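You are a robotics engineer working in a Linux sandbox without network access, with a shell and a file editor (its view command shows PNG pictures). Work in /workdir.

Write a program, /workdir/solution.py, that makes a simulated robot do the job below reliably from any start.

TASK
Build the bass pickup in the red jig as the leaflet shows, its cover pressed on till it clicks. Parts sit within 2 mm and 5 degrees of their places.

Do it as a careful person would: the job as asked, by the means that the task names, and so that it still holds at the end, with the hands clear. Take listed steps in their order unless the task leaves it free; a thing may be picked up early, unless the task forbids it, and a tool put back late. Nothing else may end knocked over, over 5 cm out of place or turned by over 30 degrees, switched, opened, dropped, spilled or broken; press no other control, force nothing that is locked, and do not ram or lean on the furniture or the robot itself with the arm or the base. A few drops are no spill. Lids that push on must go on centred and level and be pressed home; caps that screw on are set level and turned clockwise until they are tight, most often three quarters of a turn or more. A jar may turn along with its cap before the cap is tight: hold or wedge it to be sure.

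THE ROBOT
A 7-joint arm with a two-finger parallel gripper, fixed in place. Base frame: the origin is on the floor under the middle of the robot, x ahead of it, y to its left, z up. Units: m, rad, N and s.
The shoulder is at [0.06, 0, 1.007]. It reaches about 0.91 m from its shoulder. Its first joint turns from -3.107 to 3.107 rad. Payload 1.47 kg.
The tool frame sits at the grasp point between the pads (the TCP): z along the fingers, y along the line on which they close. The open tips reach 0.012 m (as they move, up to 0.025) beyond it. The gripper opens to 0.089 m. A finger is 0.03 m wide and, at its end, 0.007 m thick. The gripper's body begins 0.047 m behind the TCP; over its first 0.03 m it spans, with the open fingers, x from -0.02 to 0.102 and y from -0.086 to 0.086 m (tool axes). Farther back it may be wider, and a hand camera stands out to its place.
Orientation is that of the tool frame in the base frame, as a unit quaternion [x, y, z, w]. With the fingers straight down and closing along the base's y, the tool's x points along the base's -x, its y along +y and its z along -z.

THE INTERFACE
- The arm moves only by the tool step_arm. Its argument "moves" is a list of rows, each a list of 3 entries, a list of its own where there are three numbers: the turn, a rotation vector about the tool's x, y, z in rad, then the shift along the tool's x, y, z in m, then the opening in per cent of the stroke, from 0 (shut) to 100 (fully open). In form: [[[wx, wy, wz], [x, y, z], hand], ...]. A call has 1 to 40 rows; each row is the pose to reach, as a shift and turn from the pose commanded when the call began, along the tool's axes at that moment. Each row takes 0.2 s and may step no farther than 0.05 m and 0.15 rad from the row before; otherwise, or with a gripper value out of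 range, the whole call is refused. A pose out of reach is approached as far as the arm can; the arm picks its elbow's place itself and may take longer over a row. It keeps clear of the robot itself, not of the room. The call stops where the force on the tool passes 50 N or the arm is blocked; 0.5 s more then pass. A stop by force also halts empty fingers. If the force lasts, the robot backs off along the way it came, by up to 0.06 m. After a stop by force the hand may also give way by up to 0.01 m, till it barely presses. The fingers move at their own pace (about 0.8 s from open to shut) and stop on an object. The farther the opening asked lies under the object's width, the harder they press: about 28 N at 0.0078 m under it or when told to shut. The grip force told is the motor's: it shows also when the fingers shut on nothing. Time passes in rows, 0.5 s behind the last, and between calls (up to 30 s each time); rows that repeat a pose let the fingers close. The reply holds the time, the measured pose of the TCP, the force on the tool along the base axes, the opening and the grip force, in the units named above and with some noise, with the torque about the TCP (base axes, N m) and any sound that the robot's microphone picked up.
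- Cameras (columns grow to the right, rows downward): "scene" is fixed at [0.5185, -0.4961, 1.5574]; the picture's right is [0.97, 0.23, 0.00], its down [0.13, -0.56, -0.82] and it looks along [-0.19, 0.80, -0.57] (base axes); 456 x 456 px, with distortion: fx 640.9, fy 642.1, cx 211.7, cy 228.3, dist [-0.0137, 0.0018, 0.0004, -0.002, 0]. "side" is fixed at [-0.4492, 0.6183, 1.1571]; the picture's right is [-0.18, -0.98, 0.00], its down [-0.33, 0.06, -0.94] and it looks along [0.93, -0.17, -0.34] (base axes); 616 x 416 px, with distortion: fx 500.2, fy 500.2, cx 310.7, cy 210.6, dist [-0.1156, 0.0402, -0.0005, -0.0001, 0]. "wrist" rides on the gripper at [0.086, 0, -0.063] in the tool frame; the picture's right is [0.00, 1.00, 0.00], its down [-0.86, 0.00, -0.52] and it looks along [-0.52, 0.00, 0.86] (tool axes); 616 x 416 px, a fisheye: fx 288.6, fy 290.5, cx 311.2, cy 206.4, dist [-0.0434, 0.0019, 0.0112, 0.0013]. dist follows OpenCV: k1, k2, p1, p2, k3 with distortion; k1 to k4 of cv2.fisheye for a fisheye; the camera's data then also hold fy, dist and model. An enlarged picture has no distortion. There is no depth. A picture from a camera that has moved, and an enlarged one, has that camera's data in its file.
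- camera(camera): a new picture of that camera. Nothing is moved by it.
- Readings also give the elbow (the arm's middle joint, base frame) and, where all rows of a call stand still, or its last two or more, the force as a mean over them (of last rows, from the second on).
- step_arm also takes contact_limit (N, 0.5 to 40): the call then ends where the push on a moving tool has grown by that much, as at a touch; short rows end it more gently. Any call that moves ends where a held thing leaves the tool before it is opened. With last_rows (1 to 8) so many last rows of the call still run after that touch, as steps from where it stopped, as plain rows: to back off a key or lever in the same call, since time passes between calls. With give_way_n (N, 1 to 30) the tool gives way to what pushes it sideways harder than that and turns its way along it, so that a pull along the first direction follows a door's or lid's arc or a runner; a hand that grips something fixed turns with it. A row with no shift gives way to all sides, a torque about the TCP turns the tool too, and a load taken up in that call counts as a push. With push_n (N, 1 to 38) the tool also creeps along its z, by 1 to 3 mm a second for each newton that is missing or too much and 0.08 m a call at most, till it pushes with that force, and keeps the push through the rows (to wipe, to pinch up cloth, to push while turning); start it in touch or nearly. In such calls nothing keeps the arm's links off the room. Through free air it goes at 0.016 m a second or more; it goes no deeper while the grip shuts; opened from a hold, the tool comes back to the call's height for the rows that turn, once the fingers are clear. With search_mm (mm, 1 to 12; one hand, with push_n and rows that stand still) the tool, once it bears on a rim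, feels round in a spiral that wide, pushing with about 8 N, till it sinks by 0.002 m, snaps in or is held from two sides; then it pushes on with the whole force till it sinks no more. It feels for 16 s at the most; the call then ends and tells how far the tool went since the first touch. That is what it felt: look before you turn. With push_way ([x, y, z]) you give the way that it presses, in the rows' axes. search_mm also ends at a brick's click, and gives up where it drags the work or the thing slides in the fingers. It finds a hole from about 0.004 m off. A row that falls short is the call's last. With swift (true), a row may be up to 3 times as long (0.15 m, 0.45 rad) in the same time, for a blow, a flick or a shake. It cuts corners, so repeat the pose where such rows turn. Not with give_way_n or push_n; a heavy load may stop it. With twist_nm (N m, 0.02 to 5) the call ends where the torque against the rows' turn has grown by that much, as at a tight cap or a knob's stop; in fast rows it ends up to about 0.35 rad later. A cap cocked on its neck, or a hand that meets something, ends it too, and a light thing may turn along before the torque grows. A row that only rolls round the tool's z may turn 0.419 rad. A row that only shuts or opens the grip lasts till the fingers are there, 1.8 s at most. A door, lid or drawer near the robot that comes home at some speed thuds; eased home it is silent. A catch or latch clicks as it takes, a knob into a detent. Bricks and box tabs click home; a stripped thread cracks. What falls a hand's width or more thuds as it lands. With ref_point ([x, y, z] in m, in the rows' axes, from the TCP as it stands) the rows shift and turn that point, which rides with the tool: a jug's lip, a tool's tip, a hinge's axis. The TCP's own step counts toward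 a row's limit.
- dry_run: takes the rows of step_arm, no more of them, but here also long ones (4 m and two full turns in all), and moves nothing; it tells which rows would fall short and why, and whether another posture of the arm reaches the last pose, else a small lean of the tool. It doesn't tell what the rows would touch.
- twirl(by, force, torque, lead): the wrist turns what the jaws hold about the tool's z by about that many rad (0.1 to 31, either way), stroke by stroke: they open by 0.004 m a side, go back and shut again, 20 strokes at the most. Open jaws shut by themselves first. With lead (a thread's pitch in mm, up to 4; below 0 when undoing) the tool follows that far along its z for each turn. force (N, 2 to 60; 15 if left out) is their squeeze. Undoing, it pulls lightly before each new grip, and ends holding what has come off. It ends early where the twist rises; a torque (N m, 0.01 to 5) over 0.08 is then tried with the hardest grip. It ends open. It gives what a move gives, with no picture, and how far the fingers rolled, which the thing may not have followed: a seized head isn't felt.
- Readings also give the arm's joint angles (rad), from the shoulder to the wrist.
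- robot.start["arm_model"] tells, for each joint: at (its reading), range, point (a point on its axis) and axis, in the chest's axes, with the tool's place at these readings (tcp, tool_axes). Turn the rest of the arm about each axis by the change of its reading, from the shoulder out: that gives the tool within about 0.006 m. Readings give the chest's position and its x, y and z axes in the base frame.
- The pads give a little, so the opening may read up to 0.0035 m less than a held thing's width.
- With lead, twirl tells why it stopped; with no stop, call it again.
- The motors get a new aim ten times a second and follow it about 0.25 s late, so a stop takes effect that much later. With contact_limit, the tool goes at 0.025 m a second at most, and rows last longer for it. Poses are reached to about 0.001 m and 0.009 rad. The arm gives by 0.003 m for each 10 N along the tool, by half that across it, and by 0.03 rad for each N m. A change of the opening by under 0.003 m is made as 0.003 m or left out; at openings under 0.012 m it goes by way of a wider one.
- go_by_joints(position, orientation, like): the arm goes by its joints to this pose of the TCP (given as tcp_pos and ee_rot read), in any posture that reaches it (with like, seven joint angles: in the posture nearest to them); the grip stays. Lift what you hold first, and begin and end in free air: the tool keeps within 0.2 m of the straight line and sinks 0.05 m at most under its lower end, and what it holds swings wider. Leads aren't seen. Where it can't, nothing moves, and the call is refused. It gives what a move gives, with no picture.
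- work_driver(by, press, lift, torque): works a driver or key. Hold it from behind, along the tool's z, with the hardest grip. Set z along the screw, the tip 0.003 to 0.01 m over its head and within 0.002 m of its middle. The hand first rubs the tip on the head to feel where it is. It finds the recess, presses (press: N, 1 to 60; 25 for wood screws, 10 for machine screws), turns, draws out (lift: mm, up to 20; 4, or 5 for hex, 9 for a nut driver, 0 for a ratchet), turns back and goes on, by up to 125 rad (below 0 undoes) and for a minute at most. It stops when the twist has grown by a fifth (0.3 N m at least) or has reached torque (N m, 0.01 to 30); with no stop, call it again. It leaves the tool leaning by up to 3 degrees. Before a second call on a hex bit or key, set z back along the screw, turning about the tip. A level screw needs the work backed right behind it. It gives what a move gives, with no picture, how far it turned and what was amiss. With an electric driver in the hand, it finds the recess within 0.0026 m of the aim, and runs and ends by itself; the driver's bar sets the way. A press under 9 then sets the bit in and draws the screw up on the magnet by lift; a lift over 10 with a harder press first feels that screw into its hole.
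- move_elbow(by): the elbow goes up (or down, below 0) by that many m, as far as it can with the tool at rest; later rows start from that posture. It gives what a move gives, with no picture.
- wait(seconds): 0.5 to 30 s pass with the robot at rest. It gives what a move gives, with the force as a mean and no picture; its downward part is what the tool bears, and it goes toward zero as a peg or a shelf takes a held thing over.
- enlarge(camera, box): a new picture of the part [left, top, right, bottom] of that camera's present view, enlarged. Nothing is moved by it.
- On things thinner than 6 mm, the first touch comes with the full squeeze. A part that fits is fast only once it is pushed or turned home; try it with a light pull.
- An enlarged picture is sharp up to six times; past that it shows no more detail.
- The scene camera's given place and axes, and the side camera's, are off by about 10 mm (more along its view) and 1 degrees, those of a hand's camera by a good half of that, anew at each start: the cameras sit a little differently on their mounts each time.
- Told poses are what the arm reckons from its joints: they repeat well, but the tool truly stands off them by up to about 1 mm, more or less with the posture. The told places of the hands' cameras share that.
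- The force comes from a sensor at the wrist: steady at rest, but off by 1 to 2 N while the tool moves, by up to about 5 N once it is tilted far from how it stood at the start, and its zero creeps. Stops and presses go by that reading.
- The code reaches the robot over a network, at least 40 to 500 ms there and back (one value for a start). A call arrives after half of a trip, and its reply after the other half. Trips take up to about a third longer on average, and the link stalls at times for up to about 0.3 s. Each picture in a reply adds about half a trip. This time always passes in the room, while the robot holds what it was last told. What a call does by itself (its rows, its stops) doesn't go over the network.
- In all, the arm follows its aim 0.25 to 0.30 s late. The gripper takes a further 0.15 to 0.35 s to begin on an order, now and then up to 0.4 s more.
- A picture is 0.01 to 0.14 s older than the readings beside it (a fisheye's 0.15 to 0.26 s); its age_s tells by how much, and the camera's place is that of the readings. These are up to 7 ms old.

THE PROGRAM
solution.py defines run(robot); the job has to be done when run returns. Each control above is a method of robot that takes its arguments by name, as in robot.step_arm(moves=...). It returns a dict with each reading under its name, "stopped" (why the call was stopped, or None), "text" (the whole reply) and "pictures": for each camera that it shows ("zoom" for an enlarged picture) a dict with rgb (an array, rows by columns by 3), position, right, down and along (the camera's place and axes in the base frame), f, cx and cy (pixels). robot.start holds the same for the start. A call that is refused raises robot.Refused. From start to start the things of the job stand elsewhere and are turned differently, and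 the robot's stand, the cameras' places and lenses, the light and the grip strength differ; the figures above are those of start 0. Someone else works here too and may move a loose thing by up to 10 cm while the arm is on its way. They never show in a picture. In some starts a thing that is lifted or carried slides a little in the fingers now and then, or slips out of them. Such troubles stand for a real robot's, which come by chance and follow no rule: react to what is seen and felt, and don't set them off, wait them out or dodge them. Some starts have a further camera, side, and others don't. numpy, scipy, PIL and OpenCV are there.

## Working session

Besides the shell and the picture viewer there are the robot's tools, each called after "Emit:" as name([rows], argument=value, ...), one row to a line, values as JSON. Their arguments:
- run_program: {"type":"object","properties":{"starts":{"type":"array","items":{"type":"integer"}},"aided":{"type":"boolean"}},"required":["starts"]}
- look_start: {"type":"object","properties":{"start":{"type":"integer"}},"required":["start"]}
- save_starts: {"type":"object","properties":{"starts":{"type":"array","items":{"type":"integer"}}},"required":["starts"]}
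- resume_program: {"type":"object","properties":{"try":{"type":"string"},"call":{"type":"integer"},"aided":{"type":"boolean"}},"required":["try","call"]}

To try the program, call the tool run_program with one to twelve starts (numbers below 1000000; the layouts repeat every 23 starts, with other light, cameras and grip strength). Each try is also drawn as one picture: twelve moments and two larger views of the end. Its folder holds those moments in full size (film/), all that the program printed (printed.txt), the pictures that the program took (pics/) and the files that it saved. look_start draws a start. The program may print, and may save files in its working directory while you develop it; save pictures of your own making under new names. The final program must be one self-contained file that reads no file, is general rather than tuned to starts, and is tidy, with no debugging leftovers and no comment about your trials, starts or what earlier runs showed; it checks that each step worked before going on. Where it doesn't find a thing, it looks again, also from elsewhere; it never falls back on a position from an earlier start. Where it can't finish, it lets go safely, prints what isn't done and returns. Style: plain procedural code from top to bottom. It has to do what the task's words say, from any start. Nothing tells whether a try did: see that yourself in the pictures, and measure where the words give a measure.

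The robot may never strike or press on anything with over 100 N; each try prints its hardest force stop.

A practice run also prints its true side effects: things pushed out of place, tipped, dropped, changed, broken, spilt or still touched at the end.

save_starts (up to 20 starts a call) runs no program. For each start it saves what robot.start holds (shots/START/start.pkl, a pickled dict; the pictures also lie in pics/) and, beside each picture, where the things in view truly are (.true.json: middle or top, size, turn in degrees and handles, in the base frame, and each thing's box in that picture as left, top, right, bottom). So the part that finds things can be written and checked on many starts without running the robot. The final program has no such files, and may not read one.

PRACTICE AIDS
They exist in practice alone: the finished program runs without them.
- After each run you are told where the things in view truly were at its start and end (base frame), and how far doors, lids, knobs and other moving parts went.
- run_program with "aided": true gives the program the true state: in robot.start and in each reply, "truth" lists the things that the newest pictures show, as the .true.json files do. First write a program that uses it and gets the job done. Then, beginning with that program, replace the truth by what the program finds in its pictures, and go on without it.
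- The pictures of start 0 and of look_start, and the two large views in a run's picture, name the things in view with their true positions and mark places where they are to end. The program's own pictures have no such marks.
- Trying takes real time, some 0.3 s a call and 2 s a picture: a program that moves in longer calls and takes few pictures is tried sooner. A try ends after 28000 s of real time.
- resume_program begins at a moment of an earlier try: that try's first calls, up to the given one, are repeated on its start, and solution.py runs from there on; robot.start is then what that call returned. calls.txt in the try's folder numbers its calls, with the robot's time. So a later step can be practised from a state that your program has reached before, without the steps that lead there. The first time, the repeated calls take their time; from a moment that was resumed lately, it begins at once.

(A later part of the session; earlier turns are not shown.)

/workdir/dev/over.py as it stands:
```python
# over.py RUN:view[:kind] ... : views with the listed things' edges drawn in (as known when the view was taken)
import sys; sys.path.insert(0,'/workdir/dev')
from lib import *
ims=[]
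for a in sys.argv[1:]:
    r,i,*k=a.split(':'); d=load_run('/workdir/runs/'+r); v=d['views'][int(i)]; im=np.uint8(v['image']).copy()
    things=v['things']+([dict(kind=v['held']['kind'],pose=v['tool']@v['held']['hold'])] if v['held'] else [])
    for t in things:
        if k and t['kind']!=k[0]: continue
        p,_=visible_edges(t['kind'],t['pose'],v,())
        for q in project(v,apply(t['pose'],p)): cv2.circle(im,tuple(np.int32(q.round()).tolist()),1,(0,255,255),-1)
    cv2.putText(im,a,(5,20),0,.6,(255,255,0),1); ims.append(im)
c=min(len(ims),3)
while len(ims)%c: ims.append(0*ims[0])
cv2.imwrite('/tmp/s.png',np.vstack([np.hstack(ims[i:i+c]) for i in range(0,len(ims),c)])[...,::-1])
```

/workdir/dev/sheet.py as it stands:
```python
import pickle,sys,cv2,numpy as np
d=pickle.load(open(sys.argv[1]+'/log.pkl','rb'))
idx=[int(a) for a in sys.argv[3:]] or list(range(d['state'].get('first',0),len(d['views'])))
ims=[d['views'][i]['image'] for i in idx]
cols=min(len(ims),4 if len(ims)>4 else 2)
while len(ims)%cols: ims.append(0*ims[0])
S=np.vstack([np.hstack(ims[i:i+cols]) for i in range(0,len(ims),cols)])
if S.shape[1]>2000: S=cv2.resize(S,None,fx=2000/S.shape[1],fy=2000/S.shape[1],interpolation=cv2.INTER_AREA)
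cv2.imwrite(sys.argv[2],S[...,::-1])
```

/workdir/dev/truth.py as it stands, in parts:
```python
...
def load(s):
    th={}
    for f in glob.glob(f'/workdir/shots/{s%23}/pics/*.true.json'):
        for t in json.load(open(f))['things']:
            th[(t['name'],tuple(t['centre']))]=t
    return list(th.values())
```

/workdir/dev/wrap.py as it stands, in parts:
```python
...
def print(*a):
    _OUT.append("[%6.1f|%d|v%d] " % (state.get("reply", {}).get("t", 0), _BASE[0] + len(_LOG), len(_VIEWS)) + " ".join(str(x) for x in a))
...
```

Emit:
run_program(starts=[126,135,116,118,120,121,124,127])

```text
start 126: the program ran to its end; ended at 777 s after 367 calls; force stops 0; side effects: none; picture: runs/019_start126/film.png
truly, at the start (base frame, m): brass baseplate middle [0.088, 0.681, 0.759], turned 137.0 degrees; bar magnet middle [0.185, 0.694, 0.758], turned -45.0 degrees; wooden spacer middle [0.126, 0.773, 0.743], turned -158.0 degrees; wound coil middle [0.443, 0.254, 0.746], turned 71.0 degrees; wooden spacer middle [0.207, 0.716, 0.758], turned -45.0 degrees; wound coil middle [0.519, 0.393, 0.753], turned -67.0 degrees; steel pole piece middle [0.443, 0.556, 0.759], turned -135.0 degrees; steel pole piece middle [0.272, 0.424, 0.751], turned -60.0 degrees; steel pole piece middle [0.292, 0.297, 0.751], turned 62.0 degrees; steel pole piece middle [0.447, 0.345, 0.759], turned 87.0 degrees; steel pole piece middle [0.425, 0.627, 0.745], turned -45.0 degrees; steel pole piece middle [0.424, 0.585, 0.759], turned -2.0 degrees; steel pole piece middle [0.585, 0.442, 0.751], turned -21.0 degrees; steel pole piece middle [0.523, 0.528, 0.745], turned -46.0 degrees; white pickup cover middle [0.242, 0.751, 0.759], turned -45.0 degrees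; red pickup jig middle [0.308, 0.562, 0.755], turned -45.0 degrees
truly, at the end (base frame, m): brass baseplate middle [0.308, 0.564, 0.768], turned 135.0 degrees; bar magnet middle [0.308, 0.564, 0.765], turned -45.0 degrees; wooden spacer middle [0.294, 0.55, 0.765], turned 135.0 degrees; wound coil middle [0.316, 0.572, 0.775], turned 135.0 degrees; wooden spacer middle [0.322, 0.577, 0.765], turned -45.0 degrees; wound coil middle [0.299, 0.556, 0.775], turned -45.0 degrees; steel pole piece middle [0.323, 0.566, 0.773], turned -171.0 degrees; steel pole piece middle [0.336, 0.552, 0.773], turned -106.0 degrees; steel pole piece middle [0.309, 0.579, 0.773], turned 28.0 degrees; steel pole piece middle [0.296, 0.593, 0.773], turned 65.0 degrees; steel pole piece middle [0.306, 0.549, 0.773], turned 30.0 degrees; steel pole piece middle [0.28, 0.576, 0.773], turned -28.0 degrees; steel pole piece middle [0.293, 0.562, 0.773], turned -28.0 degrees; steel pole piece middle [0.32, 0.536, 0.773], turned 114.0 degrees; white pickup cover middle [0.308, 0.564, 0.773], turned -45.0 degrees; red pickup jig middle [0.308, 0.563, 0.755], turned -45.0 degrees
[ 774.8|365|v113] The pickup is built and its cover is pressed home.

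start 135: the program ran to its end; ended at 833 s after 391 calls; force stops 0; side effects: none; picture: runs/019_start135/film.png
truly, at the start (base frame, m): brass baseplate middle [0.062, 0.573, 0.762], turned -133.0 degrees; bar magnet middle [0.15, 0.659, 0.758], turned -45.0 degrees; wooden spacer middle [0.042, 0.648, 0.751], turned -140.0 degrees; wound coil middle [0.412, 0.419, 0.754], turned -45.0 degrees; wooden spacer middle [0.13, 0.764, 0.743], turned -125.0 degrees; wound coil middle [0.478, 0.419, 0.754], turned -31.0 degrees; steel pole piece middle [0.262, 0.354, 0.745], turned 136.0 degrees; steel pole piece middle [0.398, 0.508, 0.759], turned 132.0 degrees; steel pole piece middle [0.479, 0.249, 0.751], turned -172.0 degrees; steel pole piece middle [0.293, 0.288, 0.751], turned -43.0 degrees; steel pole piece middle [0.336, 0.431, 0.759], turned 106.0 degrees; steel pole piece middle [0.37, 0.534, 0.759], turned 91.0 degrees; steel pole piece middle [0.417, 0.288, 0.751], turned -8.0 degrees; steel pole piece middle [0.492, 0.299, 0.751], turned 82.0 degrees; white pickup cover middle [0.206, 0.716, 0.759], turned -45.0 degrees; red pickup jig middle [0.272, 0.527, 0.755], turned -45.0 degrees
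truly, at the end (base frame, m): brass baseplate middle [0.272, 0.529, 0.768], turned 135.0 degrees; bar magnet middle [0.272, 0.529, 0.765], turned -45.0 degrees; wooden spacer middle [0.286, 0.543, 0.765], turned 135.0 degrees; wound coil middle [0.264, 0.52, 0.775], turned -45.0 degrees; wooden spacer middle [0.258, 0.515, 0.765], turned -45.0 degrees; wound coil middle [0.28, 0.537, 0.775], turned -45.0 degrees; steel pole piece middle [0.285, 0.5, 0.773], turned 156.0 degrees; steel pole piece middle [0.26, 0.557, 0.773], turned 92.0 degrees; steel pole piece middle [0.271, 0.514, 0.773], turned 176.0 degrees; steel pole piece middle [0.274, 0.544, 0.773], turned -60.0 degrees; steel pole piece middle [0.287, 0.53, 0.773], turned 79.0 degrees; steel pole piece middle [0.3, 0.517, 0.773], turned 60.0 degrees; steel pole piece middle [0.258, 0.527, 0.773], turned -39.0 degrees; steel pole piece middle [0.244, 0.541, 0.773], turned 60.0 degrees; white pickup cover middle [0.272, 0.529, 0.773], turned -45.0 degrees; red pickup jig middle [0.272, 0.528, 0.755], turned -45.0 degrees
[ 831.1|389|v112] The pickup is built and its cover is pressed home.

start 116: the program ran to its end; ended at 601 s after 246 calls; force stops 0; side effects: none; picture: runs/019_start116/film.png
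truly, at the start (base frame, m): brass baseplate middle [0.122, 0.614, 0.763], turned 103.0 degrees; bar magnet middle [0.185, 0.694, 0.758], turned -45.0 degrees; wooden spacer middle [0.091, 0.724, 0.743], turned -136.0 degrees; wound coil middle [0.517, 0.376, 0.752], turned 126.0 degrees; wooden spacer middle [0.207, 0.716, 0.758], turned -45.0 degrees; wound coil middle [0.525, 0.454, 0.754], turned 139.0 degrees; steel pole piece middle [0.404, 0.5, 0.759], turned 44.0 degrees; steel pole piece middle [0.438, 0.475, 0.759], turned -98.0 degrees; steel pole piece middle [0.499, 0.309, 0.751], turned 174.0 degrees; steel pole piece middle [0.486, 0.337, 0.751], turned 86.0 degrees; steel pole piece middle [0.424, 0.584, 0.759], turned -22.0 degrees; steel pole piece middle [0.308, 0.433, 0.759], turned 89.0 degrees; steel pole piece middle [0.47, 0.448, 0.759], turned -104.0 degrees; steel pole piece middle [0.333, 0.273, 0.751], turned -159.0 degrees; white pickup cover middle [0.242, 0.751, 0.759], turned -45.0 degrees; short valve middle [0.761, 0.253, 0.786], turned -45.0 degrees
truly, at the end (base frame, m): brass baseplate middle [0.308, 0.564, 0.768], turned 135.0 degrees; bar magnet middle [0.308, 0.564, 0.765], turned -45.0 degrees; wooden spacer middle [0.294, 0.55, 0.765], turned -45.0 degrees; wound coil middle [0.3, 0.556, 0.775], turned 135.0 degrees; wooden spacer middle [0.322, 0.578, 0.765], turned -45.0 degrees; wound coil middle [0.316, 0.572, 0.775], turned 135.0 degrees; steel pole piece middle [0.307, 0.549, 0.773], turned 14.0 degrees; steel pole piece middle [0.31, 0.579, 0.773], turned -121.0 degrees; steel pole piece middle [0.32, 0.536, 0.773], turned 150.0 degrees; steel pole piece middle [0.28, 0.576, 0.773], turned 93.0 degrees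; steel pole piece middle [0.336, 0.552, 0.773], turned -63.0 degrees; steel pole piece middle [0.296, 0.593, 0.773], turned 58.0 degrees; steel pole piece middle [0.293, 0.563, 0.773], turned -130.0 degrees; steel pole piece middle [0.323, 0.565, 0.773], turned 173.0 degrees; white pickup cover middle [0.308, 0.564, 0.773], turned -45.0 degrees; red pickup jig middle [0.308, 0.563, 0.755], turned -45.0 degrees
[ 597.1|244|v67] The pickup is built and its cover is pressed home.

start 118: the program ran to its end; ended at 481 s after 226 calls; force stops 0; side effects: none; picture: runs/019_start118/film.png
truly, at the start (base frame, m): brass baseplate middle [0.435, 0.41, 0.763], turned -90.0 degrees; bar magnet middle [0.513, 0.483, 0.751], turned 16.0 degrees; wooden spacer middle [0.491, 0.41, 0.758], turned -90.0 degrees; wound coil middle [0.535, 0.03, 0.754], turned -115.0 degrees; wooden spacer middle [0.612, 0.282, 0.751], turned 114.0 degrees; wound coil middle [0.356, -0.063, 0.746], turned -10.0 degrees; steel pole piece middle [0.622, 0.169, 0.759], turned -153.0 degrees; steel pole piece middle [0.463, 0.108, 0.759], turned 75.0 degrees; steel pole piece middle [0.549, -0.089, 0.751], turned 177.0 degrees; steel pole piece middle [0.618, -0.005, 0.759], turned 42.0 degrees; steel pole piece middle [0.42, 0.152, 0.759], turned -159.0 degrees; steel pole piece middle [0.557, 0.118, 0.759], turned -70.0 degrees; steel pole piece middle [0.43, -0.065, 0.751], turned -155.0 degrees; steel pole piece middle [0.316, 0.028, 0.751], turned -176.0 degrees; white pickup cover middle [0.602, 0.41, 0.759], turned -90.0 degrees; short valve middle [0.617, -0.309, 0.786], turned -90.0 degrees
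truly, at the end (base frame, m): brass baseplate middle [0.516, 0.231, 0.768], turned -90.0 degrees; bar magnet middle [0.516, 0.231, 0.765], turned -90.0 degrees; wooden spacer middle [0.536, 0.231, 0.765], turned -90.0 degrees; wound coil middle [0.528, 0.231, 0.775], turned -90.0 degrees; wooden spacer middle [0.497, 0.231, 0.765], turned 90.0 degrees; wound coil middle [0.505, 0.231, 0.775], turned 90.0 degrees; steel pole piece middle [0.505, 0.222, 0.773], turned 173.0 degrees; steel pole piece middle [0.505, 0.202, 0.773], turned 44.0 degrees; steel pole piece middle [0.528, 0.203, 0.773], turned 167.0 degrees; steel pole piece middle [0.528, 0.222, 0.773], turned 21.0 degrees; steel pole piece middle [0.528, 0.241, 0.773], turned 164.0 degrees; steel pole piece middle [0.505, 0.26, 0.773], turned -106.0 degrees; steel pole piece middle [0.504, 0.241, 0.773], turned -159.0 degrees; steel pole piece middle [0.528, 0.26, 0.773], turned 160.0 degrees; white pickup cover middle [0.516, 0.231, 0.773], turned -90.0 degrees; red pickup jig middle [0.516, 0.231, 0.755], turned -90.0 degrees
[ 478.4|224|v60] The pickup is built and its cover is pressed home.

start 120: the program ran to its end; ended at 637 s after 243 calls; force stops 0; side effects: none; picture: runs/019_start120/film.png
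truly, at the start (base frame, m): brass baseplate middle [0.08, 0.562, 0.763], turned -85.0 degrees; bar magnet middle [0.15, 0.659, 0.758], turned -45.0 degrees; wooden spacer middle [0.128, 0.637, 0.758], turned -45.0 degrees; wound coil middle [0.307, 0.218, 0.746], turned -43.0 degrees; wooden spacer middle [0.33, 0.613, 0.751], turned 165.0 degrees; wound coil middle [0.453, 0.46, 0.754], turned -45.0 degrees; steel pole piece middle [0.261, 0.383, 0.759], turned -156.0 degrees; steel pole piece middle [0.286, 0.421, 0.759], turned -155.0 degrees; steel pole piece middle [0.501, 0.472, 0.751], turned 31.0 degrees; steel pole piece middle [0.42, 0.371, 0.759], turned -131.0 degrees; steel pole piece middle [0.467, 0.507, 0.751], turned -119.0 degrees; steel pole piece middle [0.402, 0.505, 0.759], turned 58.0 degrees; steel pole piece middle [0.335, 0.261, 0.751], turned 24.0 degrees; steel pole piece middle [0.45, 0.267, 0.751], turned -2.0 degrees; white pickup cover middle [0.206, 0.716, 0.759], turned -45.0 degrees; short valve middle [0.725, 0.218, 0.786], turned -45.0 degrees
truly, at the end (base frame, m): brass baseplate middle [0.272, 0.528, 0.768], turned -45.0 degrees; bar magnet middle [0.272, 0.528, 0.765], turned -45.0 degrees; wooden spacer middle [0.286, 0.542, 0.765], turned -45.0 degrees; wound coil middle [0.28, 0.536, 0.775], turned -45.0 degrees; wooden spacer middle [0.258, 0.514, 0.765], turned 135.0 degrees; wound coil middle [0.264, 0.52, 0.775], turned -45.0 degrees; steel pole piece middle [0.258, 0.526, 0.773], turned 149.0 degrees; steel pole piece middle [0.244, 0.54, 0.773], turned 152.0 degrees; steel pole piece middle [0.287, 0.53, 0.773], turned 18.0 degrees; steel pole piece middle [0.273, 0.543, 0.773], turned -151.0 degrees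; steel pole piece middle [0.26, 0.556, 0.773], turned -119.0 degrees; steel pole piece middle [0.301, 0.517, 0.773], turned 32.0 degrees; steel pole piece middle [0.271, 0.513, 0.773], turned 0.0 degrees; steel pole piece middle [0.285, 0.499, 0.773], turned -22.0 degrees; white pickup cover middle [0.272, 0.528, 0.773], turned -45.0 degrees; red pickup jig middle [0.272, 0.527, 0.755], turned -45.0 degrees
[ 633.8|241|v64] The pickup is built and its cover is pressed home.

start 121: the program ran to its end; ended at 821 s after 339 calls; force stops 0; side effects: none; picture: runs/019_start121/film.png
truly, at the start (base frame, m): brass baseplate middle [0.385, 0.378, 0.757], turned 90.0 degrees; bar magnet middle [0.621, 0.246, 0.751], turned -57.0 degrees; wooden spacer middle [0.491, 0.36, 0.758], turned -90.0 degrees; wound coil middle [0.489, -0.182, 0.746], turned 117.0 degrees; wooden spacer middle [0.553, 0.384, 0.758], turned 97.0 degrees; wound coil middle [0.587, -0.098, 0.751], turned -39.0 degrees; steel pole piece middle [0.645, 0.033, 0.745], turned 90.0 degrees; steel pole piece middle [0.606, 0.035, 0.759], turned -165.0 degrees; steel pole piece middle [0.539, -0.086, 0.745], turned -176.0 degrees; steel pole piece middle [0.341, -0.022, 0.751], turned -41.0 degrees; steel pole piece middle [0.642, 0.134, 0.745], turned 86.0 degrees; steel pole piece middle [0.608, 0.084, 0.759], turned 164.0 degrees; steel pole piece middle [0.37, -0.057, 0.751], turned 21.0 degrees; steel pole piece middle [0.62, -0.006, 0.759], turned 27.0 degrees; white pickup cover middle [0.602, 0.36, 0.759], turned -90.0 degrees; red pickup jig middle [0.515, 0.18, 0.755], turned -90.0 degrees
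truly, at the end (base frame, m): brass baseplate middle [0.516, 0.181, 0.768], turned 90.0 degrees; bar magnet middle [0.516, 0.181, 0.765], turned -90.0 degrees; wooden spacer middle [0.536, 0.181, 0.765], turned -90.0 degrees; wound coil middle [0.528, 0.18, 0.775], turned 90.0 degrees; wooden spacer middle [0.497, 0.18, 0.765], turned 90.0 degrees; wound coil middle [0.505, 0.181, 0.775], turned -90.0 degrees; steel pole piece middle [0.505, 0.171, 0.773], turned 165.0 degrees; steel pole piece middle [0.528, 0.171, 0.773], turned 165.0 degrees; steel pole piece middle [0.504, 0.19, 0.773], turned 105.0 degrees; steel pole piece middle [0.528, 0.209, 0.773], turned -46.0 degrees; steel pole piece middle [0.505, 0.152, 0.773], turned -164.0 degrees; steel pole piece middle [0.505, 0.209, 0.773], turned 135.0 degrees; steel pole piece middle [0.528, 0.19, 0.773], turned 14.0 degrees; steel pole piece middle [0.528, 0.151, 0.773], turned 14.0 degrees; white pickup cover middle [0.516, 0.181, 0.773], turned -90.0 degrees; red pickup jig middle [0.516, 0.181, 0.755], turned -90.0 degrees
[ 817.3|337|v100] The pickup is built and its cover is pressed home.

start 124: the program ran to its end; ended at 511 s after 248 calls; force stops 0; side effects: none; picture: runs/019_start124/film.png
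truly, at the start (base frame, m): brass baseplate middle [0.032, 0.603, 0.76], turned -113.0 degrees; bar magnet middle [0.094, 0.668, 0.755], turned -35.0 degrees; wooden spacer middle [0.304, 0.645, 0.751], turned 99.0 degrees; wound coil middle [0.412, 0.419, 0.754], turned -45.0 degrees; wooden spacer middle [0.391, 0.547, 0.751], turned -27.0 degrees; wound coil middle [0.453, 0.46, 0.754], turned -45.0 degrees; steel pole piece middle [0.341, 0.451, 0.759], turned -38.0 degrees; steel pole piece middle [0.263, 0.395, 0.759], turned 18.0 degrees; steel pole piece middle [0.42, 0.262, 0.751], turned -140.0 degrees; steel pole piece middle [0.423, 0.328, 0.759], turned -111.0 degrees; steel pole piece middle [0.287, 0.413, 0.759], turned -87.0 degrees; steel pole piece middle [0.347, 0.411, 0.759], turned -179.0 degrees; steel pole piece middle [0.519, 0.427, 0.759], turned 70.0 degrees; steel pole piece middle [0.546, 0.341, 0.751], turned 48.0 degrees; white pickup cover middle [0.144, 0.747, 0.759], turned 18.0 degrees; red pickup jig middle [0.272, 0.527, 0.755], turned -45.0 degrees
truly, at the end (base frame, m): brass baseplate middle [0.272, 0.528, 0.768], turned 135.0 degrees; bar magnet middle [0.272, 0.529, 0.765], turned -45.0 degrees; wooden spacer middle [0.286, 0.543, 0.765], turned 135.0 degrees; wound coil middle [0.28, 0.537, 0.775], turned -45.0 degrees; wooden spacer middle [0.258, 0.515, 0.765], turned -45.0 degrees; wound coil middle [0.264, 0.52, 0.775], turned -45.0 degrees; steel pole piece middle [0.271, 0.514, 0.773], turned -59.0 degrees; steel pole piece middle [0.261, 0.557, 0.773], turned -60.0 degrees; steel pole piece middle [0.258, 0.527, 0.773], turned -149.0 degrees; steel pole piece middle [0.274, 0.543, 0.773], turned -115.0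 degrees; steel pole piece middle [0.244, 0.54, 0.773], turned -120.0 degrees; steel pole piece middle [0.301, 0.517, 0.773], turned 150.0 degrees; steel pole piece middle [0.287, 0.53, 0.773], turned 64.0 degrees; steel pole piece middle [0.284, 0.501, 0.773], turned 30.0 degrees; white pickup cover middle [0.272, 0.528, 0.773], turned -45.0 degrees; red pickup jig middle [0.272, 0.528, 0.755], turned -45.0 degrees
[ 508.9|246|v66] The pickup is built and its cover is pressed home.

start 127: the program ran to its end; ended at 583 s after 274 calls; force stops 0; side effects: none; picture: runs/019_start127/film.png
truly, at the start (base frame, m): brass baseplate middle [0.478, 0.513, 0.76], turned -116.0 degrees; bar magnet middle [0.572, 0.46, 0.758], turned -90.0 degrees; wooden spacer middle [0.541, 0.46, 0.758], turned -90.0 degrees; wound coil middle [0.412, 0.037, 0.751], turned -9.0 degrees; wooden spacer middle [0.603, 0.46, 0.758], turned -90.0 degrees; wound coil middle [0.636, 0.084, 0.754], turned 161.0 degrees; steel pole piece middle [0.587, 0.166, 0.759], turned -85.0 degrees; steel pole piece middle [0.693, 0.274, 0.745], turned -91.0 degrees; steel pole piece middle [0.554, 0.03, 0.759], turned -105.0 degrees; steel pole piece middle [0.547, 0.063, 0.759], turned -177.0 degrees; steel pole piece middle [0.465, 0.198, 0.759], turned 59.0 degrees; steel pole piece middle [0.668, 0.161, 0.759], turned 70.0 degrees; steel pole piece middle [0.454, -0.008, 0.751], turned 102.0 degrees; steel pole piece middle [0.379, 0.102, 0.751], turned -68.0 degrees; white pickup cover middle [0.652, 0.46, 0.759], turned -90.0 degrees; short valve middle [0.667, -0.259, 0.786], turned -90.0 degrees
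truly, at the end (base frame, m): brass baseplate middle [0.566, 0.281, 0.768], turned -90.0 degrees; bar magnet middle [0.567, 0.28, 0.765], turned -90.0 degrees; wooden spacer middle [0.586, 0.281, 0.765], turned -90.0 degrees; wound coil middle [0.578, 0.281, 0.775], turned 90.0 degrees; wooden spacer middle [0.547, 0.281, 0.765], turned -90.0 degrees; wound coil middle [0.555, 0.281, 0.775], turned -90.0 degrees; steel pole piece middle [0.578, 0.272, 0.773], turned -137.0 degrees; steel pole piece middle [0.555, 0.252, 0.773], turned -74.0 degrees; steel pole piece middle [0.555, 0.29, 0.773], turned -135.0 degrees; steel pole piece middle [0.555, 0.309, 0.773], turned 162.0 degrees; steel pole piece middle [0.578, 0.253, 0.773], turned 15.0 degrees; steel pole piece middle [0.555, 0.271, 0.773], turned 47.0 degrees; steel pole piece middle [0.578, 0.291, 0.773], turned 79.0 degrees; steel pole piece middle [0.578, 0.31, 0.773], turned -100.0 degrees; white pickup cover middle [0.566, 0.281, 0.773], turned -90.0 degrees; red pickup jig middle [0.566, 0.281, 0.755], turned -90.0 degrees
[ 579.6|272|v76] The pickup is built and its cover is pressed home.
```

```bash
cd /workdir && cp -r src dev/src_019 && python3 dev/sum.py -q '019_*' | cut -c1-330
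```

```text
## 019_start116
OK@22
86/v24 spacer [71.9 10 6 0 4.3 5.5] s0.99 cl-0.4 set down spacer [-80 -149.9 -16.3] up [0.01 -0 1] dz 1.0 [0.2, -0.3, 0.4]; inspected spacer [-80.1 -150.7 -16.2] up [0 -0 1] merit 0.88 off [-0.7 -0.5 0.1]; @99
118/v32 coil [22 0 0 0 7 5.5] s0.95 cl-0.3 L0.0 d1 seat 0.95/0.99 0.3 0.6..1.1 OK@126 inspected coil [279.7 17.8 -7.6] up [0.1 -0 0.99] merit 0.87 off [-0.4 0.2 0.3];
228/v65 cover [53 0 32 0 13 5.5] s0.95 cl0.1 L0.0 d1.8 seat 0.87/1.00 0.4 1.1..1.6 OK@236 T1.9 press 20 1.1 [-3.0, -8.1, 19.9] []; press 28 0.5 [-4.5, -11.4, 27.5] ['heard: snap']; T0.8 The pickup is built and its cover is pressed home.; | 601.1s real 1317 cpu 40 views 67
## 019_start118
OK@24
208/v58 cover [53 0 0 0 13 5.5] s0.83 cl-0.1 L0.0 d1.7 seat 0.84/1.00 1.4 1.6..1.7 OK@216 T1.6 press 20 0.8 [-5.9, -4.3, 20.8] []; press 28 0.1 [-8.6, -6.3, 27.7] ['heard: snap']; T0.5 The pickup is built and its cover is pressed home.; | 480.9s real 1137 cpu 34 views 60
## 019_start120
OK@24 inspected baseplate [-161.1 -109.4 -3.8] up [0.17 -0.21 0.96] merit 0.87 off [-0.9 -0 0.1];
221/v61 cover [53 0 6 0 13 5.5] s0.85 cl-0.5 L0.0 d11.6 S9(9.1s) HOLD 0.85 shift [-0.4 0 6.3] [-0.1 2.4 -0.2] L0.0 d2 seat 0.83/0.99 0.3 1.6..1.6 OK@234 T1.9 press 20 0.3 [-3.3, -9.8, 20.6] ['heard: snap']; T0.9 The pickup is built and its cover is pressed home.; | 636.9s real 1643 cpu 37 views 64
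## 019_start121
OK@24 inspected baseplate [-197.5 -127.6 -10.2] up [0 -0.31 0.95] merit 0.86 off [0.3 0.2 0.2];
107/v31 coil [22 0 0 0 7 5.5] s0.92 cl1.2 L0.0 d0.9 seat 0.95/0.98 0.3 0.7..1.3 OK@115 inspected coil [278.7 71.6 -8] up [0.09 -0.08 0.99] merit 0.90 off [0.1 0 0.4];
177/v52 pole [9.4 0 0 0 8 5.5] s0.88 cl-0.2 L6.5 d7.6 seat 0.92/1.00 0.1 0.2..0.2 OK@185 inspected pole [46.8 127 -14.7] up [-1 -0 0.01] merit 0.93 off [0.4 -0.2 0.8]; inspected pole [147.1 129.7 -14.7] up [-1 0 0] merit 0.91 off [0.3 0.2 0.6]; inspected pole [265.9 23.5 -14.8] up [-1 0 0] merit 0.87 off [0.2 0.3 0.7];
205/v64 pole None s0.62 cl0.5 set down pole [99.6 70 -0.7] up [0 -0 -1] dz 0.5 [-0.3, -0.3, 0.6]; inspected pole [99.9 69.7 -0] up [-0 -0 1] merit 0.66 off [-0.3 -0.3 0.6]; @218
234/v72 pole [9.4 7 24 0 3.8 4] s0.91 cl0.1 set down pole [120.5 70.4 -6.2] up [-1 -0 0] dz 1.2 [-0.2, -0.2, 0.5]; inspected pole [120.5 69.6 -7.1] up [-1 -0 0] merit 0.83 off [-0.7 0 -0.9]; @247
249/v77 pole None s0.71 cl1.0 HOLD 0.94 shift [2.1 0.1 -1.1] [0.3 -0 -0.3] set down pole [100.5 70 -0.6] up [0 0 -1] dz 0.5 [-0.2, 0.0, 0.3]; inspected pole [100.8 69.5 0.1] up [-0 0 1] merit 0.66 off [-0.6 -0.4 0.7]; @262
276/v85 pole [9.4 13 32 0 4.2 4] s0.89 cl0.3 set down pole [99.8 70 -6.4] up [-1 -0.02 -0] dz 0.9 [-0.5, 0.0, 0.4]; inspected pole [100 69.2 -6.6] up [-1 -0 -0] merit 0.77 off [-0.7 -0.2 -0.2]; @289
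293/v90 pole None s0.75 cl-0.3 set down pole [99.7 70.4 -0.7] up [0 0 -1] dz 0.4 [-0.3, -0.1, 0.5]; inspected pole [100.7 69.6 -0.6] up [-0 0 1] merit 0.83 off [-0.8 -1 0.1]; @306
322/v98 cover [53 0 0 0 13 5.5] s0.84 cl-0.2 L0.0 d3.3 seat 0.83/1.00 0.4 1.6..1.8 OK@330 T1.9 press 20 0.4 [-8.8, -3.9, 19.9] ['heard: snap']; T0.9 The pickup is built and its cover is pressed home.; | 820.5s real 1838 cpu 59 views 100
## 019_start124
OK@24 inspected baseplate [-222.6 -115 -6.5] up [0.13 -0.19 0.97] merit 0.79 off [0.1 -0.2 0.6];
50/v19 baseplate [53.6 -13 0 0 2.8 5.5] s0.73 cl-0.0 L0.0 d3 S0.3(8.7s) seat 0.79/0.91 0.7 -0.1..0.3 T0.3 OK@64 inspected magnet [-226.4 -26 -4.8] up [-0.14 0.04 0.99] merit 0.94 off [-0.1 0.1 -0.1];
229/v64 cover [53 0 24 0 13 5.5] s0.91 cl0.7 L0.0 d1.6 seat 0.84/0.99 0.3 1.5..1.7 OK@237 T1.7 press 20 1.2 [-1.4, -6.6, 20.0] []; press 28 -0.1 [-3.0, -11.2, 27.6] ['heard: snap']; T0.3 The pickup is built and its cover is pressed home.; | 511.0s real 1282 cpu 38 views 66
## 019_start126
OK@22 inspected baseplate [-237.7 -71.4 -7.5] up [-0.16 0.01 0.99] merit 0.84 off [-0.2 -0.5 0.8];
80/v24 spacer [5.6 0 40 0 4.3 5.5] s0.95 rolled 0.006; cl0.1 travel stopped stopped in row 14: the held thing left the tool; ! the spacer is not in the fingers.; @83
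118/v36 spacer [71.9 -10 0 0 4.3 4] s0.99 cl-0.2 set down spacer [-100 -149.9 -16.7] up [-0.01 -0 1] dz 0.2 [-0.4, 0.0, 0.5]; inspected spacer [-99.9 -148.8 -16.4] up [-0 -0 1] merit 0.93 off [0.9 0.7 0.3]; @131
151/v44 coil [22 0 0 0 7 5.5] s0.94 cl0.0 L0.0 d8.4 S1.2(8.4s) seat 0.95/0.96 0.6 0.7..1.0 OK@160 inspected coil [268.7 30.6 -6.9] up [0.13 0.04 0.99] merit 0.91 off [0 -0.1 -0.1];
228/v68 pole [9.4 0 0 0 8 5.5] s0.86 cl-1.0 L9.5 d19 S7.8(18.8s) seat 0.90/1.00 0.3 -0.0..-0.0 OK@237 inspected pole [176.8 128.7 -15] up [-1 -0 -0.01] merit 0.89 off [0.4 0.3 0.3]; inspected pole [36.9 128.5 -14.7] up [-1 -0 -0.01] merit 0.92 off [0.7 0.7 0.5];
251/v77 pole [9.4 13 40 0 3.8 4] s0.92 cl0.2 set down pole [-99.6 -150.2 -13.8] up [-1 0 -0] dz 1.6 [0.6, 0.3, 0.7]; inspected pole [-99.8 -149.8 -15.2] up [-1 0 -0] merit 0.84 off [0.1 0.4 -1.4]; @265
267/v82 pole None s0.86 cl0.3 set down pole [-99.3 -149.9 -8.1] up [0 -0 -1] dz 1.0 [-0.3, -0.4, 0.3]; inspected pole [-99.1 -150.8 -9] up [-0 0 1] merit 0.88 off [-0.5 -0.8 -0.9]; @280
293/v90 pole [9.4 10 32 0 2.6 3] s0.94 cl1.5 travel stopped stopped in row 13: the held thing left the tool; ! the pole is not in the fingers.; @298 inspected pole [-114.8 -162.6 -14.9] up [-1 0 -0] merit 0.86 off [-0.4 0.2 0.8];
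322/v103 pole None s0.83 cl-0.2 set down pole [-100.3 -149.8 -8.6] up [0 -0 1] dz 0.5 [-0.3, -0.3, 0.6]; inspected pole [-100.1 -150.6 -8.2] up [0 0 1] merit 0.85 off [-0.4 -0.7 0.4]; @335
349/v111 cover [53 0 32 0 13 5.5] s0.93 cl0.2 L0.0 d1.3 seat 0.85/1.00 0.8 1.4..1.5 OK@357 T1.7 press 20 0.9 [-1.8, -9.3, 20.2] []; press 28 0.2 [-3.2, -14.4, 29.0] ['heard: snap']; T0.6 The pickup is built and its cover is pressed home.; | 777.1s real 1705 cpu 87 views 113
## 019_start127
OK@24 inspected baseplate [-229.1 -87.7 -5.9] up [-0.11 -0.07 0.99] merit 0.66 off [-1.7 -1.8 1.3];
192/v55 pole [9.4 0 0 0 8 5.5] s0.82 cl-0.3 L9.0 d19.7 S7.7(5.2s) seat 0.91/1.00 0.3 -0.1..-0.1 OK@201 inspected pole [5.5 127.6 -15.1] up [-1 -0 0.01] merit 0.90 off [-0.4 -0 0.2];
209/v61 pole [9.4 14.7 40 0 4.2 4] s0.89 cl0.1 set down pole [-120 -150 -14.4] up [-1 -0 0] dz 0.9 [0.1, 0.6, -0.4]; inspected pole [-119.8 -150.5 -15.8] up [-1 -0 -0] merit 0.84 off [-0.5 -0.2 -1.5]; @222
226/v66 pole None s0.78 cl0.6 set down pole [-120.3 -150 -8.4] up [-0 -0 -1] dz 0.8 [0.1, 0.0, 1.2]; inspected pole [-120 -150.2 -9.1] up [-0 0 1] merit 0.86 off [-0.2 -0.3 -0.8]; @239
256/v74 cover [53 0 18 0 13 5.5] s0.92 cl0.4 L0.0 d3.2 seat 0.86/0.99 0.6 1.5..1.6 OK@264 T1.7 press 20 0.9 [-7.3, -4.0, 20.2] []; press 28 0.4 [-10.9, -6.7, 27.8] ['heard: snap']; T0.7 The pickup is built and its cover is pressed home.; | 582.9s real 1295 cpu 41 views 76
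## 019_start135
OK@24 inspected baseplate [-180.9 -112.8 -4.1] up [0.22 -0.01 0.97] merit 0.65 off [0.9 0 1.8];
82/v25 spacer [5.6 0 0 0 4.3 5.5] s0.89 cl0.3 HOLD 0.95 shift [-3.2 0.2 -0.2] [0.5 -0.4 -0.3] L0.0 d1.9 S1.6(10.0s) seat 0.87/0.90 3.2 -3.6..-1.1 T2.5 H2.5 T2.5 H2.0 T2.5 inspected spacer [5.3 12.1 6.9] up [-0.05 -0 1] merit 0.81 off [-1.5 -9 1.9]; @108
110/v31 spacer [5.6 -4 6 0 2.5 5.5] s0.95 cl1.4 set down spacer [-100 -49.3 -9.2] up [-0 -0 1] dz 0.1 [0.2, 0.3, 0.3]; inspected spacer [-100.2 -49.7 -8.5] up [-0.01 -0 1] merit 0.87 off [-0.4 -0.2 0.6]; @123
141/v39 spacer [5.6 36 32 0 4.3 3] s0.91 rolled 0.0059; cl0.3 set down spacer [-160.1 -169.8 -18.3] up [-0 1 -0] dz -1.1 [0.6, -0.1, 0.6]; inspected spacer [-160.3 -170.3 -17.2] up [0.01 -0 1] merit 0.76 off [-0.5 -0.2 1.1]; @154
158/v44 spacer None s0.89 short 2.7662812693955985 stopped in row 10: the force on the tool changed by as much as was asked; ! the fingers met something on their way to the spacer.; @160
181/v53 spacer [5.6 0 0 0 4.3 5.5] s0.88 rolled 0.0059; cl0.4 HOLD 0.98 shift [4.7 0.1 -1.8] [-1.2 11.2 -0.4] set down spacer [-160.2 -169.8 -11] up [0.02 1 -0] dz 4.3 [0.3, 0.2, 1.0]; inspected spacer [-155.7 -170.8 -17.2] up [0 -0 1] merit 0.91 off [2.5 -3.9 -6.2]; @194
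196/v58 spacer None s0.94 cl-0.1 set down spacer [-20.3 -90.3 -6.2] up [0 0.39 0.92] dz 0.9 [0.0, 0.2, 0.2]; inspected spacer [-20.5 -92.2 -8.2] up [0 -0 1] merit 0.86 off [-1.5 -1.2 -2.1]; @209
237/v69 coil [22 0 0 0 4.6 5.5] s0.90 cl-0.4 L5.0 d8.2 S6.7(17.6s) L5.0 d8.2 S6.5(10.7s) seat 0.93/0.98 0.5 0.8..1.2 OK@251
314/v91 pole [9.4 0 0 0 8 5.5] s0.86 cl0.6 L8.5 d18 S6.4(4.2s) seat 0.94/1.00 0.2 0.4..0.4 OK@323 inspected pole [115.5 -129.1 -15.3] up [-1 -0 0.01] merit 0.89 off [-0.2 -0.3 -0.2];
331/v97 pole [9.4 -10 0 0 3.8 5.5] s0.88 cl0.3 set down pole [-140.5 -149.2 -14.7] up [-1 -0 -0] dz 0.7 [0.8, -0.1, 1.3]; inspected pole [-140.5 -149.4 -15.7] up [-1 -0 0.01] merit 0.84 off [-0.1 -0.1 -1]; @344
346/v102 pole None s0.76 cl0.6 set down pole [-140.4 -149.3 -8.5] up [0 -0 -1] dz 0.6 [0.7, -0.1, 1.5]; inspected pole [-140.6 -150.2 -8.8] up [0 0 1] merit 0.63 off [-0.7 -0.5 -0.3]; @359
373/v110 cover [53 0 12 0 13 5.5] s0.86 cl-0.1 L0.0 d1.8 seat 0.83/1.00 1.3 1.5..1.9 OK@381 T1.7 press 20 1.5 [-2.1, -8.0, 19.9] []; press 28 0.2 [-3.7, -13.0, 29.0] ['heard: snap']; T0.6 The pickup is built and its cover is pressed home.; | 833.3s real 1925 cpu 91 views 112
```

```bash
cd /workdir && python3 - <<'E'
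import pickle,glob,re,numpy as np
for r in sorted(glob.glob('runs/019_*')):
    d=pickle.load(open(r+'/log.pkl','rb'))
    t=[re.findall(r'touch (-?[\d.]+)',l) for l in open(r+'/dev.txt')]
    g=[re.findall(r'gap ([\d.]+) of 5.6',l) for l in open(r+'/dev.txt')]
    print(r[5:], 'jig z %.4f'%d['state']['jig'][2,3], [x[0] for x in t if x], [x[0] for x in g if x])
E
grep -n "" runs/019_start135/dev.txt | sed -n '/|82|/,/|108|/p' | cut -c1-170; python3 dev/sheet.py runs/019_start135 /tmp/s.png 24 25 26 27 28 29
```

```text
019_start116 jig z 0.7592 ['0.5', '0.5', '0.6', '0.3', '1.9', '0.8'] ['5.5', '5.5']
019_start118 jig z 0.7595 ['0.1', '0.2', '0.1', '0.0', '1.6', '0.5'] ['5.7', '5.7']
019_start120 jig z 0.7595 ['0.3', '0.4', '0.2', '0.4', '1.9', '0.9'] ['5.6', '5.6']
019_start121 jig z 0.7591 ['0.6', '0.6', '0.5', '0.3', '1.9', '0.9'] ['5.7', '5.7']
019_start124 jig z 0.7595 ['0.3', '0.3', '0.2', '0.3', '1.7', '0.3'] ['5.6', '5.6']
019_start126 jig z 0.7592 ['0.3', '0.2', '0.2', '0.1', '1.7', '0.6'] ['6.0', '5.6', '5.6']
019_start127 jig z 0.7596 ['0.3', '0.4', '0.3', '0.4', '1.7', '0.7'] ['5.6', '5.6']
019_start135 jig z 0.7595 ['0.5', '0.3', '2.5', '2.5', '2.5', '0.7', '0.7', '1.7', '0.6'] ['5.6', '5.6', '5.6', '5.9', '5.9', '5.6']
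42:[ 160.1|82|v25] pick spacer [5.6 0.  0.  0.  4.3 5.5] cost 0.2 floor 1.0 support 0.89 match 0.99 moved [ 1.4  0.8 -0. ] [-0.  0. -0.]
43:[ 165.0|84|v25]   closed: short 0.3 gap 5.6 of 5.6 force [0.0, -0.2, 0.2] 26.7
44:[ 168.8|86|v26]   hold support 0.95 shift [-3.2  0.2 -0.2] [ 0.5 -0.4 -0.3]
45:[ 168.8|86|v26]   jig support 0.86 [0.1 0.  0.2] 0.1
46:[ 168.8|86|v26]   base baseplate support 0.80 [-0.6  0.2  0.1] -0.0
47:[ 170.2|87|v26]   over [-0.1 -0.3  5.9] lift 0.0
48:[ 172.1|88|v26]   down [ 0.3 -0.2  1.9] [-0.3, -0.2, 0.5] True
49:[ 182.1|89|v26]   search [-0.8 -6.   1.6] [1.8, -0.4, 3.9] t 10.0 chest axes: [[1.0, 0.0, 0.0], [0.0, 1.0,
50:[ 184.9|91|v27]   jig support 0.87 [-0.4 -0.3  0.3] -0.0
51:[ 184.9|91|v27]   base baseplate support 0.78 [-0.6 -0.5  0. ] -0.1
52:[ 184.9|91|v27]   seated support 0.87 match 0.90 side 3.2 z -3.6..-1.1
53:[ 196.0|95|v27]   touch 2.5
54:[ 202.3|96|v27]   helped to 2.5 [0.2, -0.6, 2.7]
55:[ 204.9|98|v27]   touch 2.5
56:[ 211.1|99|v27]   helped to 2.0 [1.1, -0.1, 3.2]
57:[ 213.8|101|v27]   touch 2.5
58:[ 222.0|108|v30] inspected spacer [ 5.3 12.1  6.9] up [-0.05 -0.    1.  ] merit 0.81 off [-1.5 -9.   1.9]
```

View /tmp/s.png

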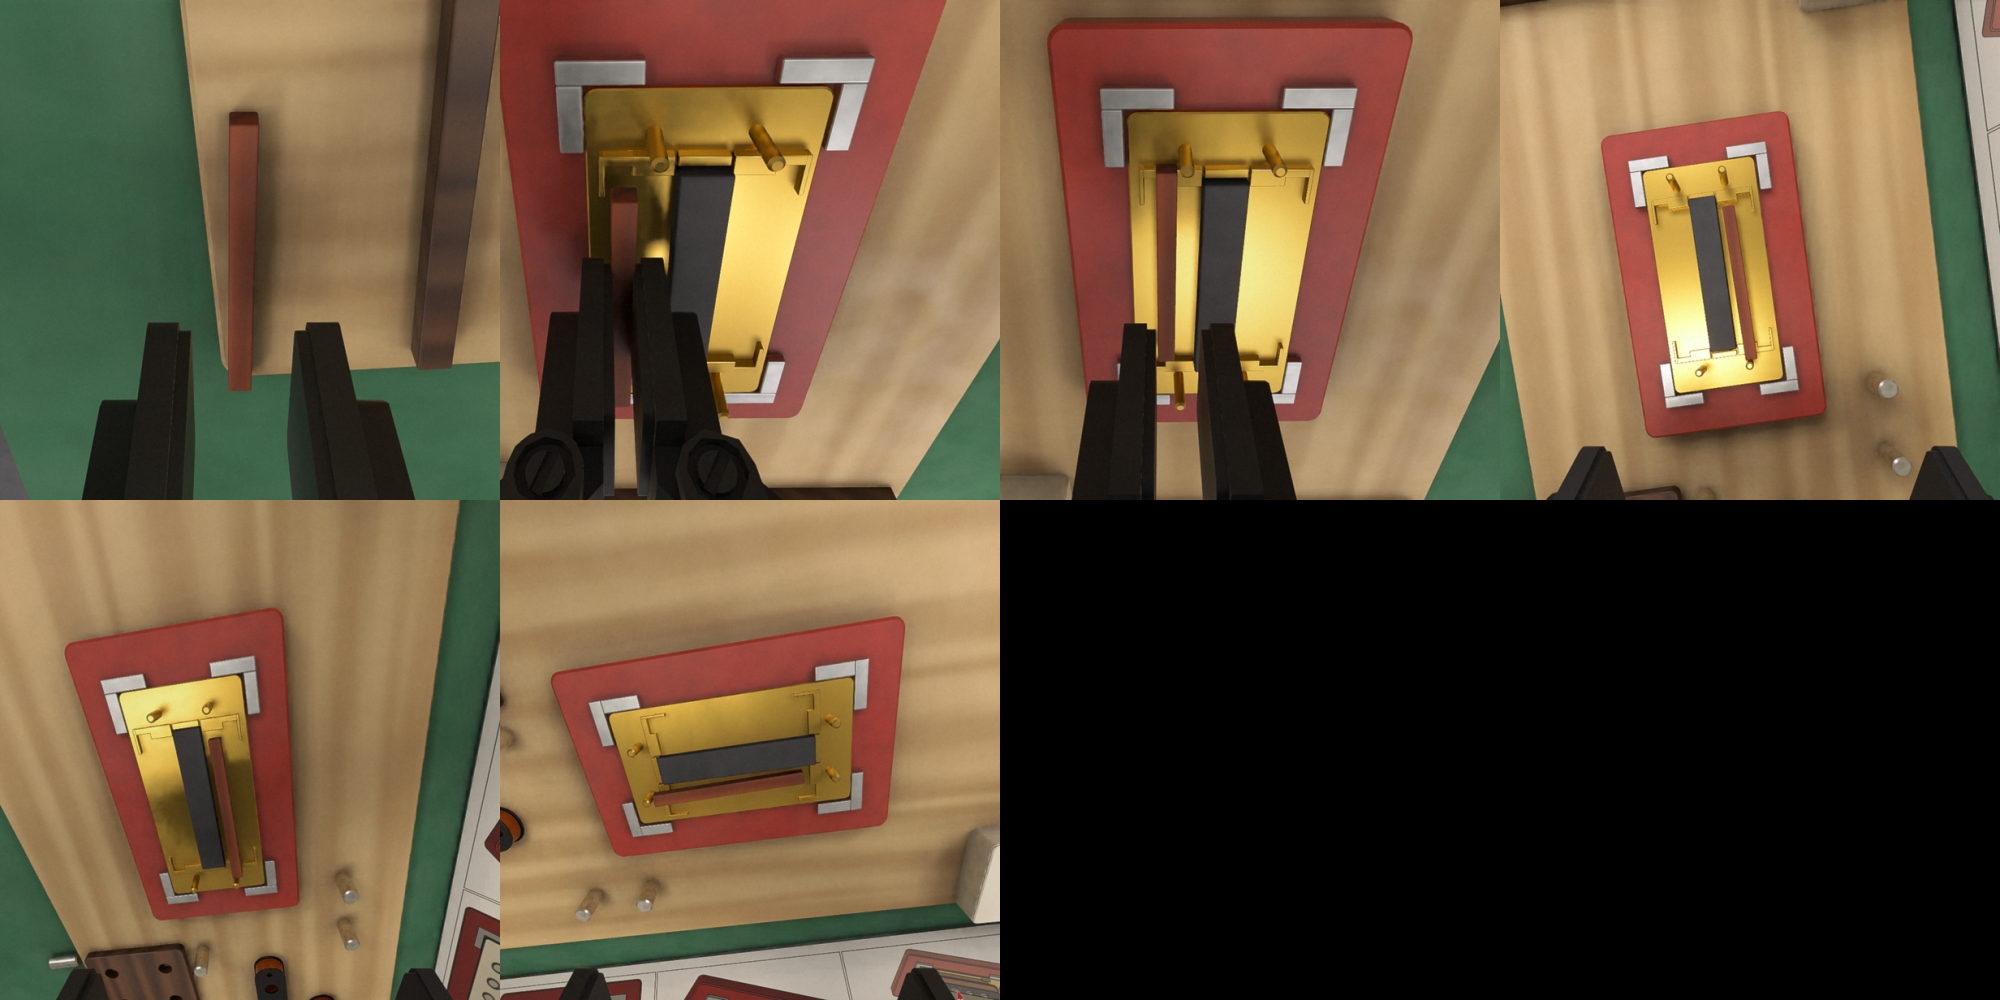

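```bash
cd /workdir && grep -n "" runs/019_start135/dev.txt | sed -n '/|158|/,/|160|/p' | cut -c1-220; python3 - <<'E'
import pickle,numpy as np
np.set_printoptions(precision=4,suppress=True,linewidth=200)
d=pickle.load(open('runs/019_start135/log.pkl','rb'))
for i in list(range(156,160))+list(range(194,199)):
    n,kw,r=d['log'][i]
    print(i+1,n,len(kw.get('moves',[])),r.get('tcp_pos'),r.get('force'),r.get('moment'),r.get('finger_gap'),r.get('stopped'),np.round(r.get('joint angles',[0]),2))
E
python3 dev/over.py 019_start135:43:spacer 019_start135:57:spacer 2>&1 | tail -3; python3 dev/sheet.py runs/019_start135 /tmp/s.png 43 44 57 58
```

```text
86:[ 336.2|158|v44] pick spacer None cost 10.0 floor 0.0 support 0.89 match 0.96 moved [-0.4  0.1  0. ] [-0.   0.  -0.2]
87:[ 339.3|159|v44] short 2.7662812693955985 stopped in row 10: the force on the tool changed by as much as was asked; the commanded pose now lies on the row's line, as far along as the tool got
88:[ 340.2|160|v44] Looking again, as the fingers met something on their way to the spacer.
157 step_arm 11 [0.0446, 0.5245, 0.7962] [0.5, 0.4, 0.4] [0.0, -0.02, 0.02] 0.0808 None [ 1.15  1.1   0.26  1.1   0.48  1.78 -2.45]
158 enlarge 0 None None None None None [0]
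159 step_arm 11 [0.0448, 0.5246, 0.7643] [0.7, 0.2, 1.3] [0.04, -0.08, -0.01] 0.0808 stopped in row 10: the force on the tool changed by as much as was asked; the commanded pose now lies on the row's line, as far along as the tool got [ 1.15  1.16  0.26  1.07  0.46  1.74 -2.47]
160 step_arm 1 [0.0435, 0.5237, 0.7918] [0.5, 0.3, 0.5] [0.02, -0.02, 0.01] 0.0808 None [ 1.14  1.1   0.28  1.11  0.48  1.76 -2.44]
195 step_arm 11 [0.0472, 0.5207, 0.7962] [0.5, 0.5, 0.3] [-0.01, 0.0, 0.04] 0.0805 None [ 0.99  1.15  0.54  1.12  0.26  1.73 -2.33]
196 enlarge 0 None None None None None [0]
197 step_arm 11 [0.047, 0.5201, 0.7614] [0.4, 0.3, 0.4] [0.01, -0.02, 0.01] 0.0805 None [ 1.02  1.21  0.5   1.09  0.26  1.7  -2.37]
198 step_arm 3 [0.0473, 0.5202, 0.7621] [0.7, 0.4, 1.0] [0.03, -0.04, 0.02] 0.072 None [ 1.02  1.22  0.5   1.09  0.26  1.7  -2.37]
199 step_arm 15 [0.183, 0.467, 0.7861] [0.1, 0.3, 0.2] [-0.03, 0.04, 0.02] 0.072 None [ 0.96  0.32  0.35  2.26 -0.32  0.51 -2.35]
```

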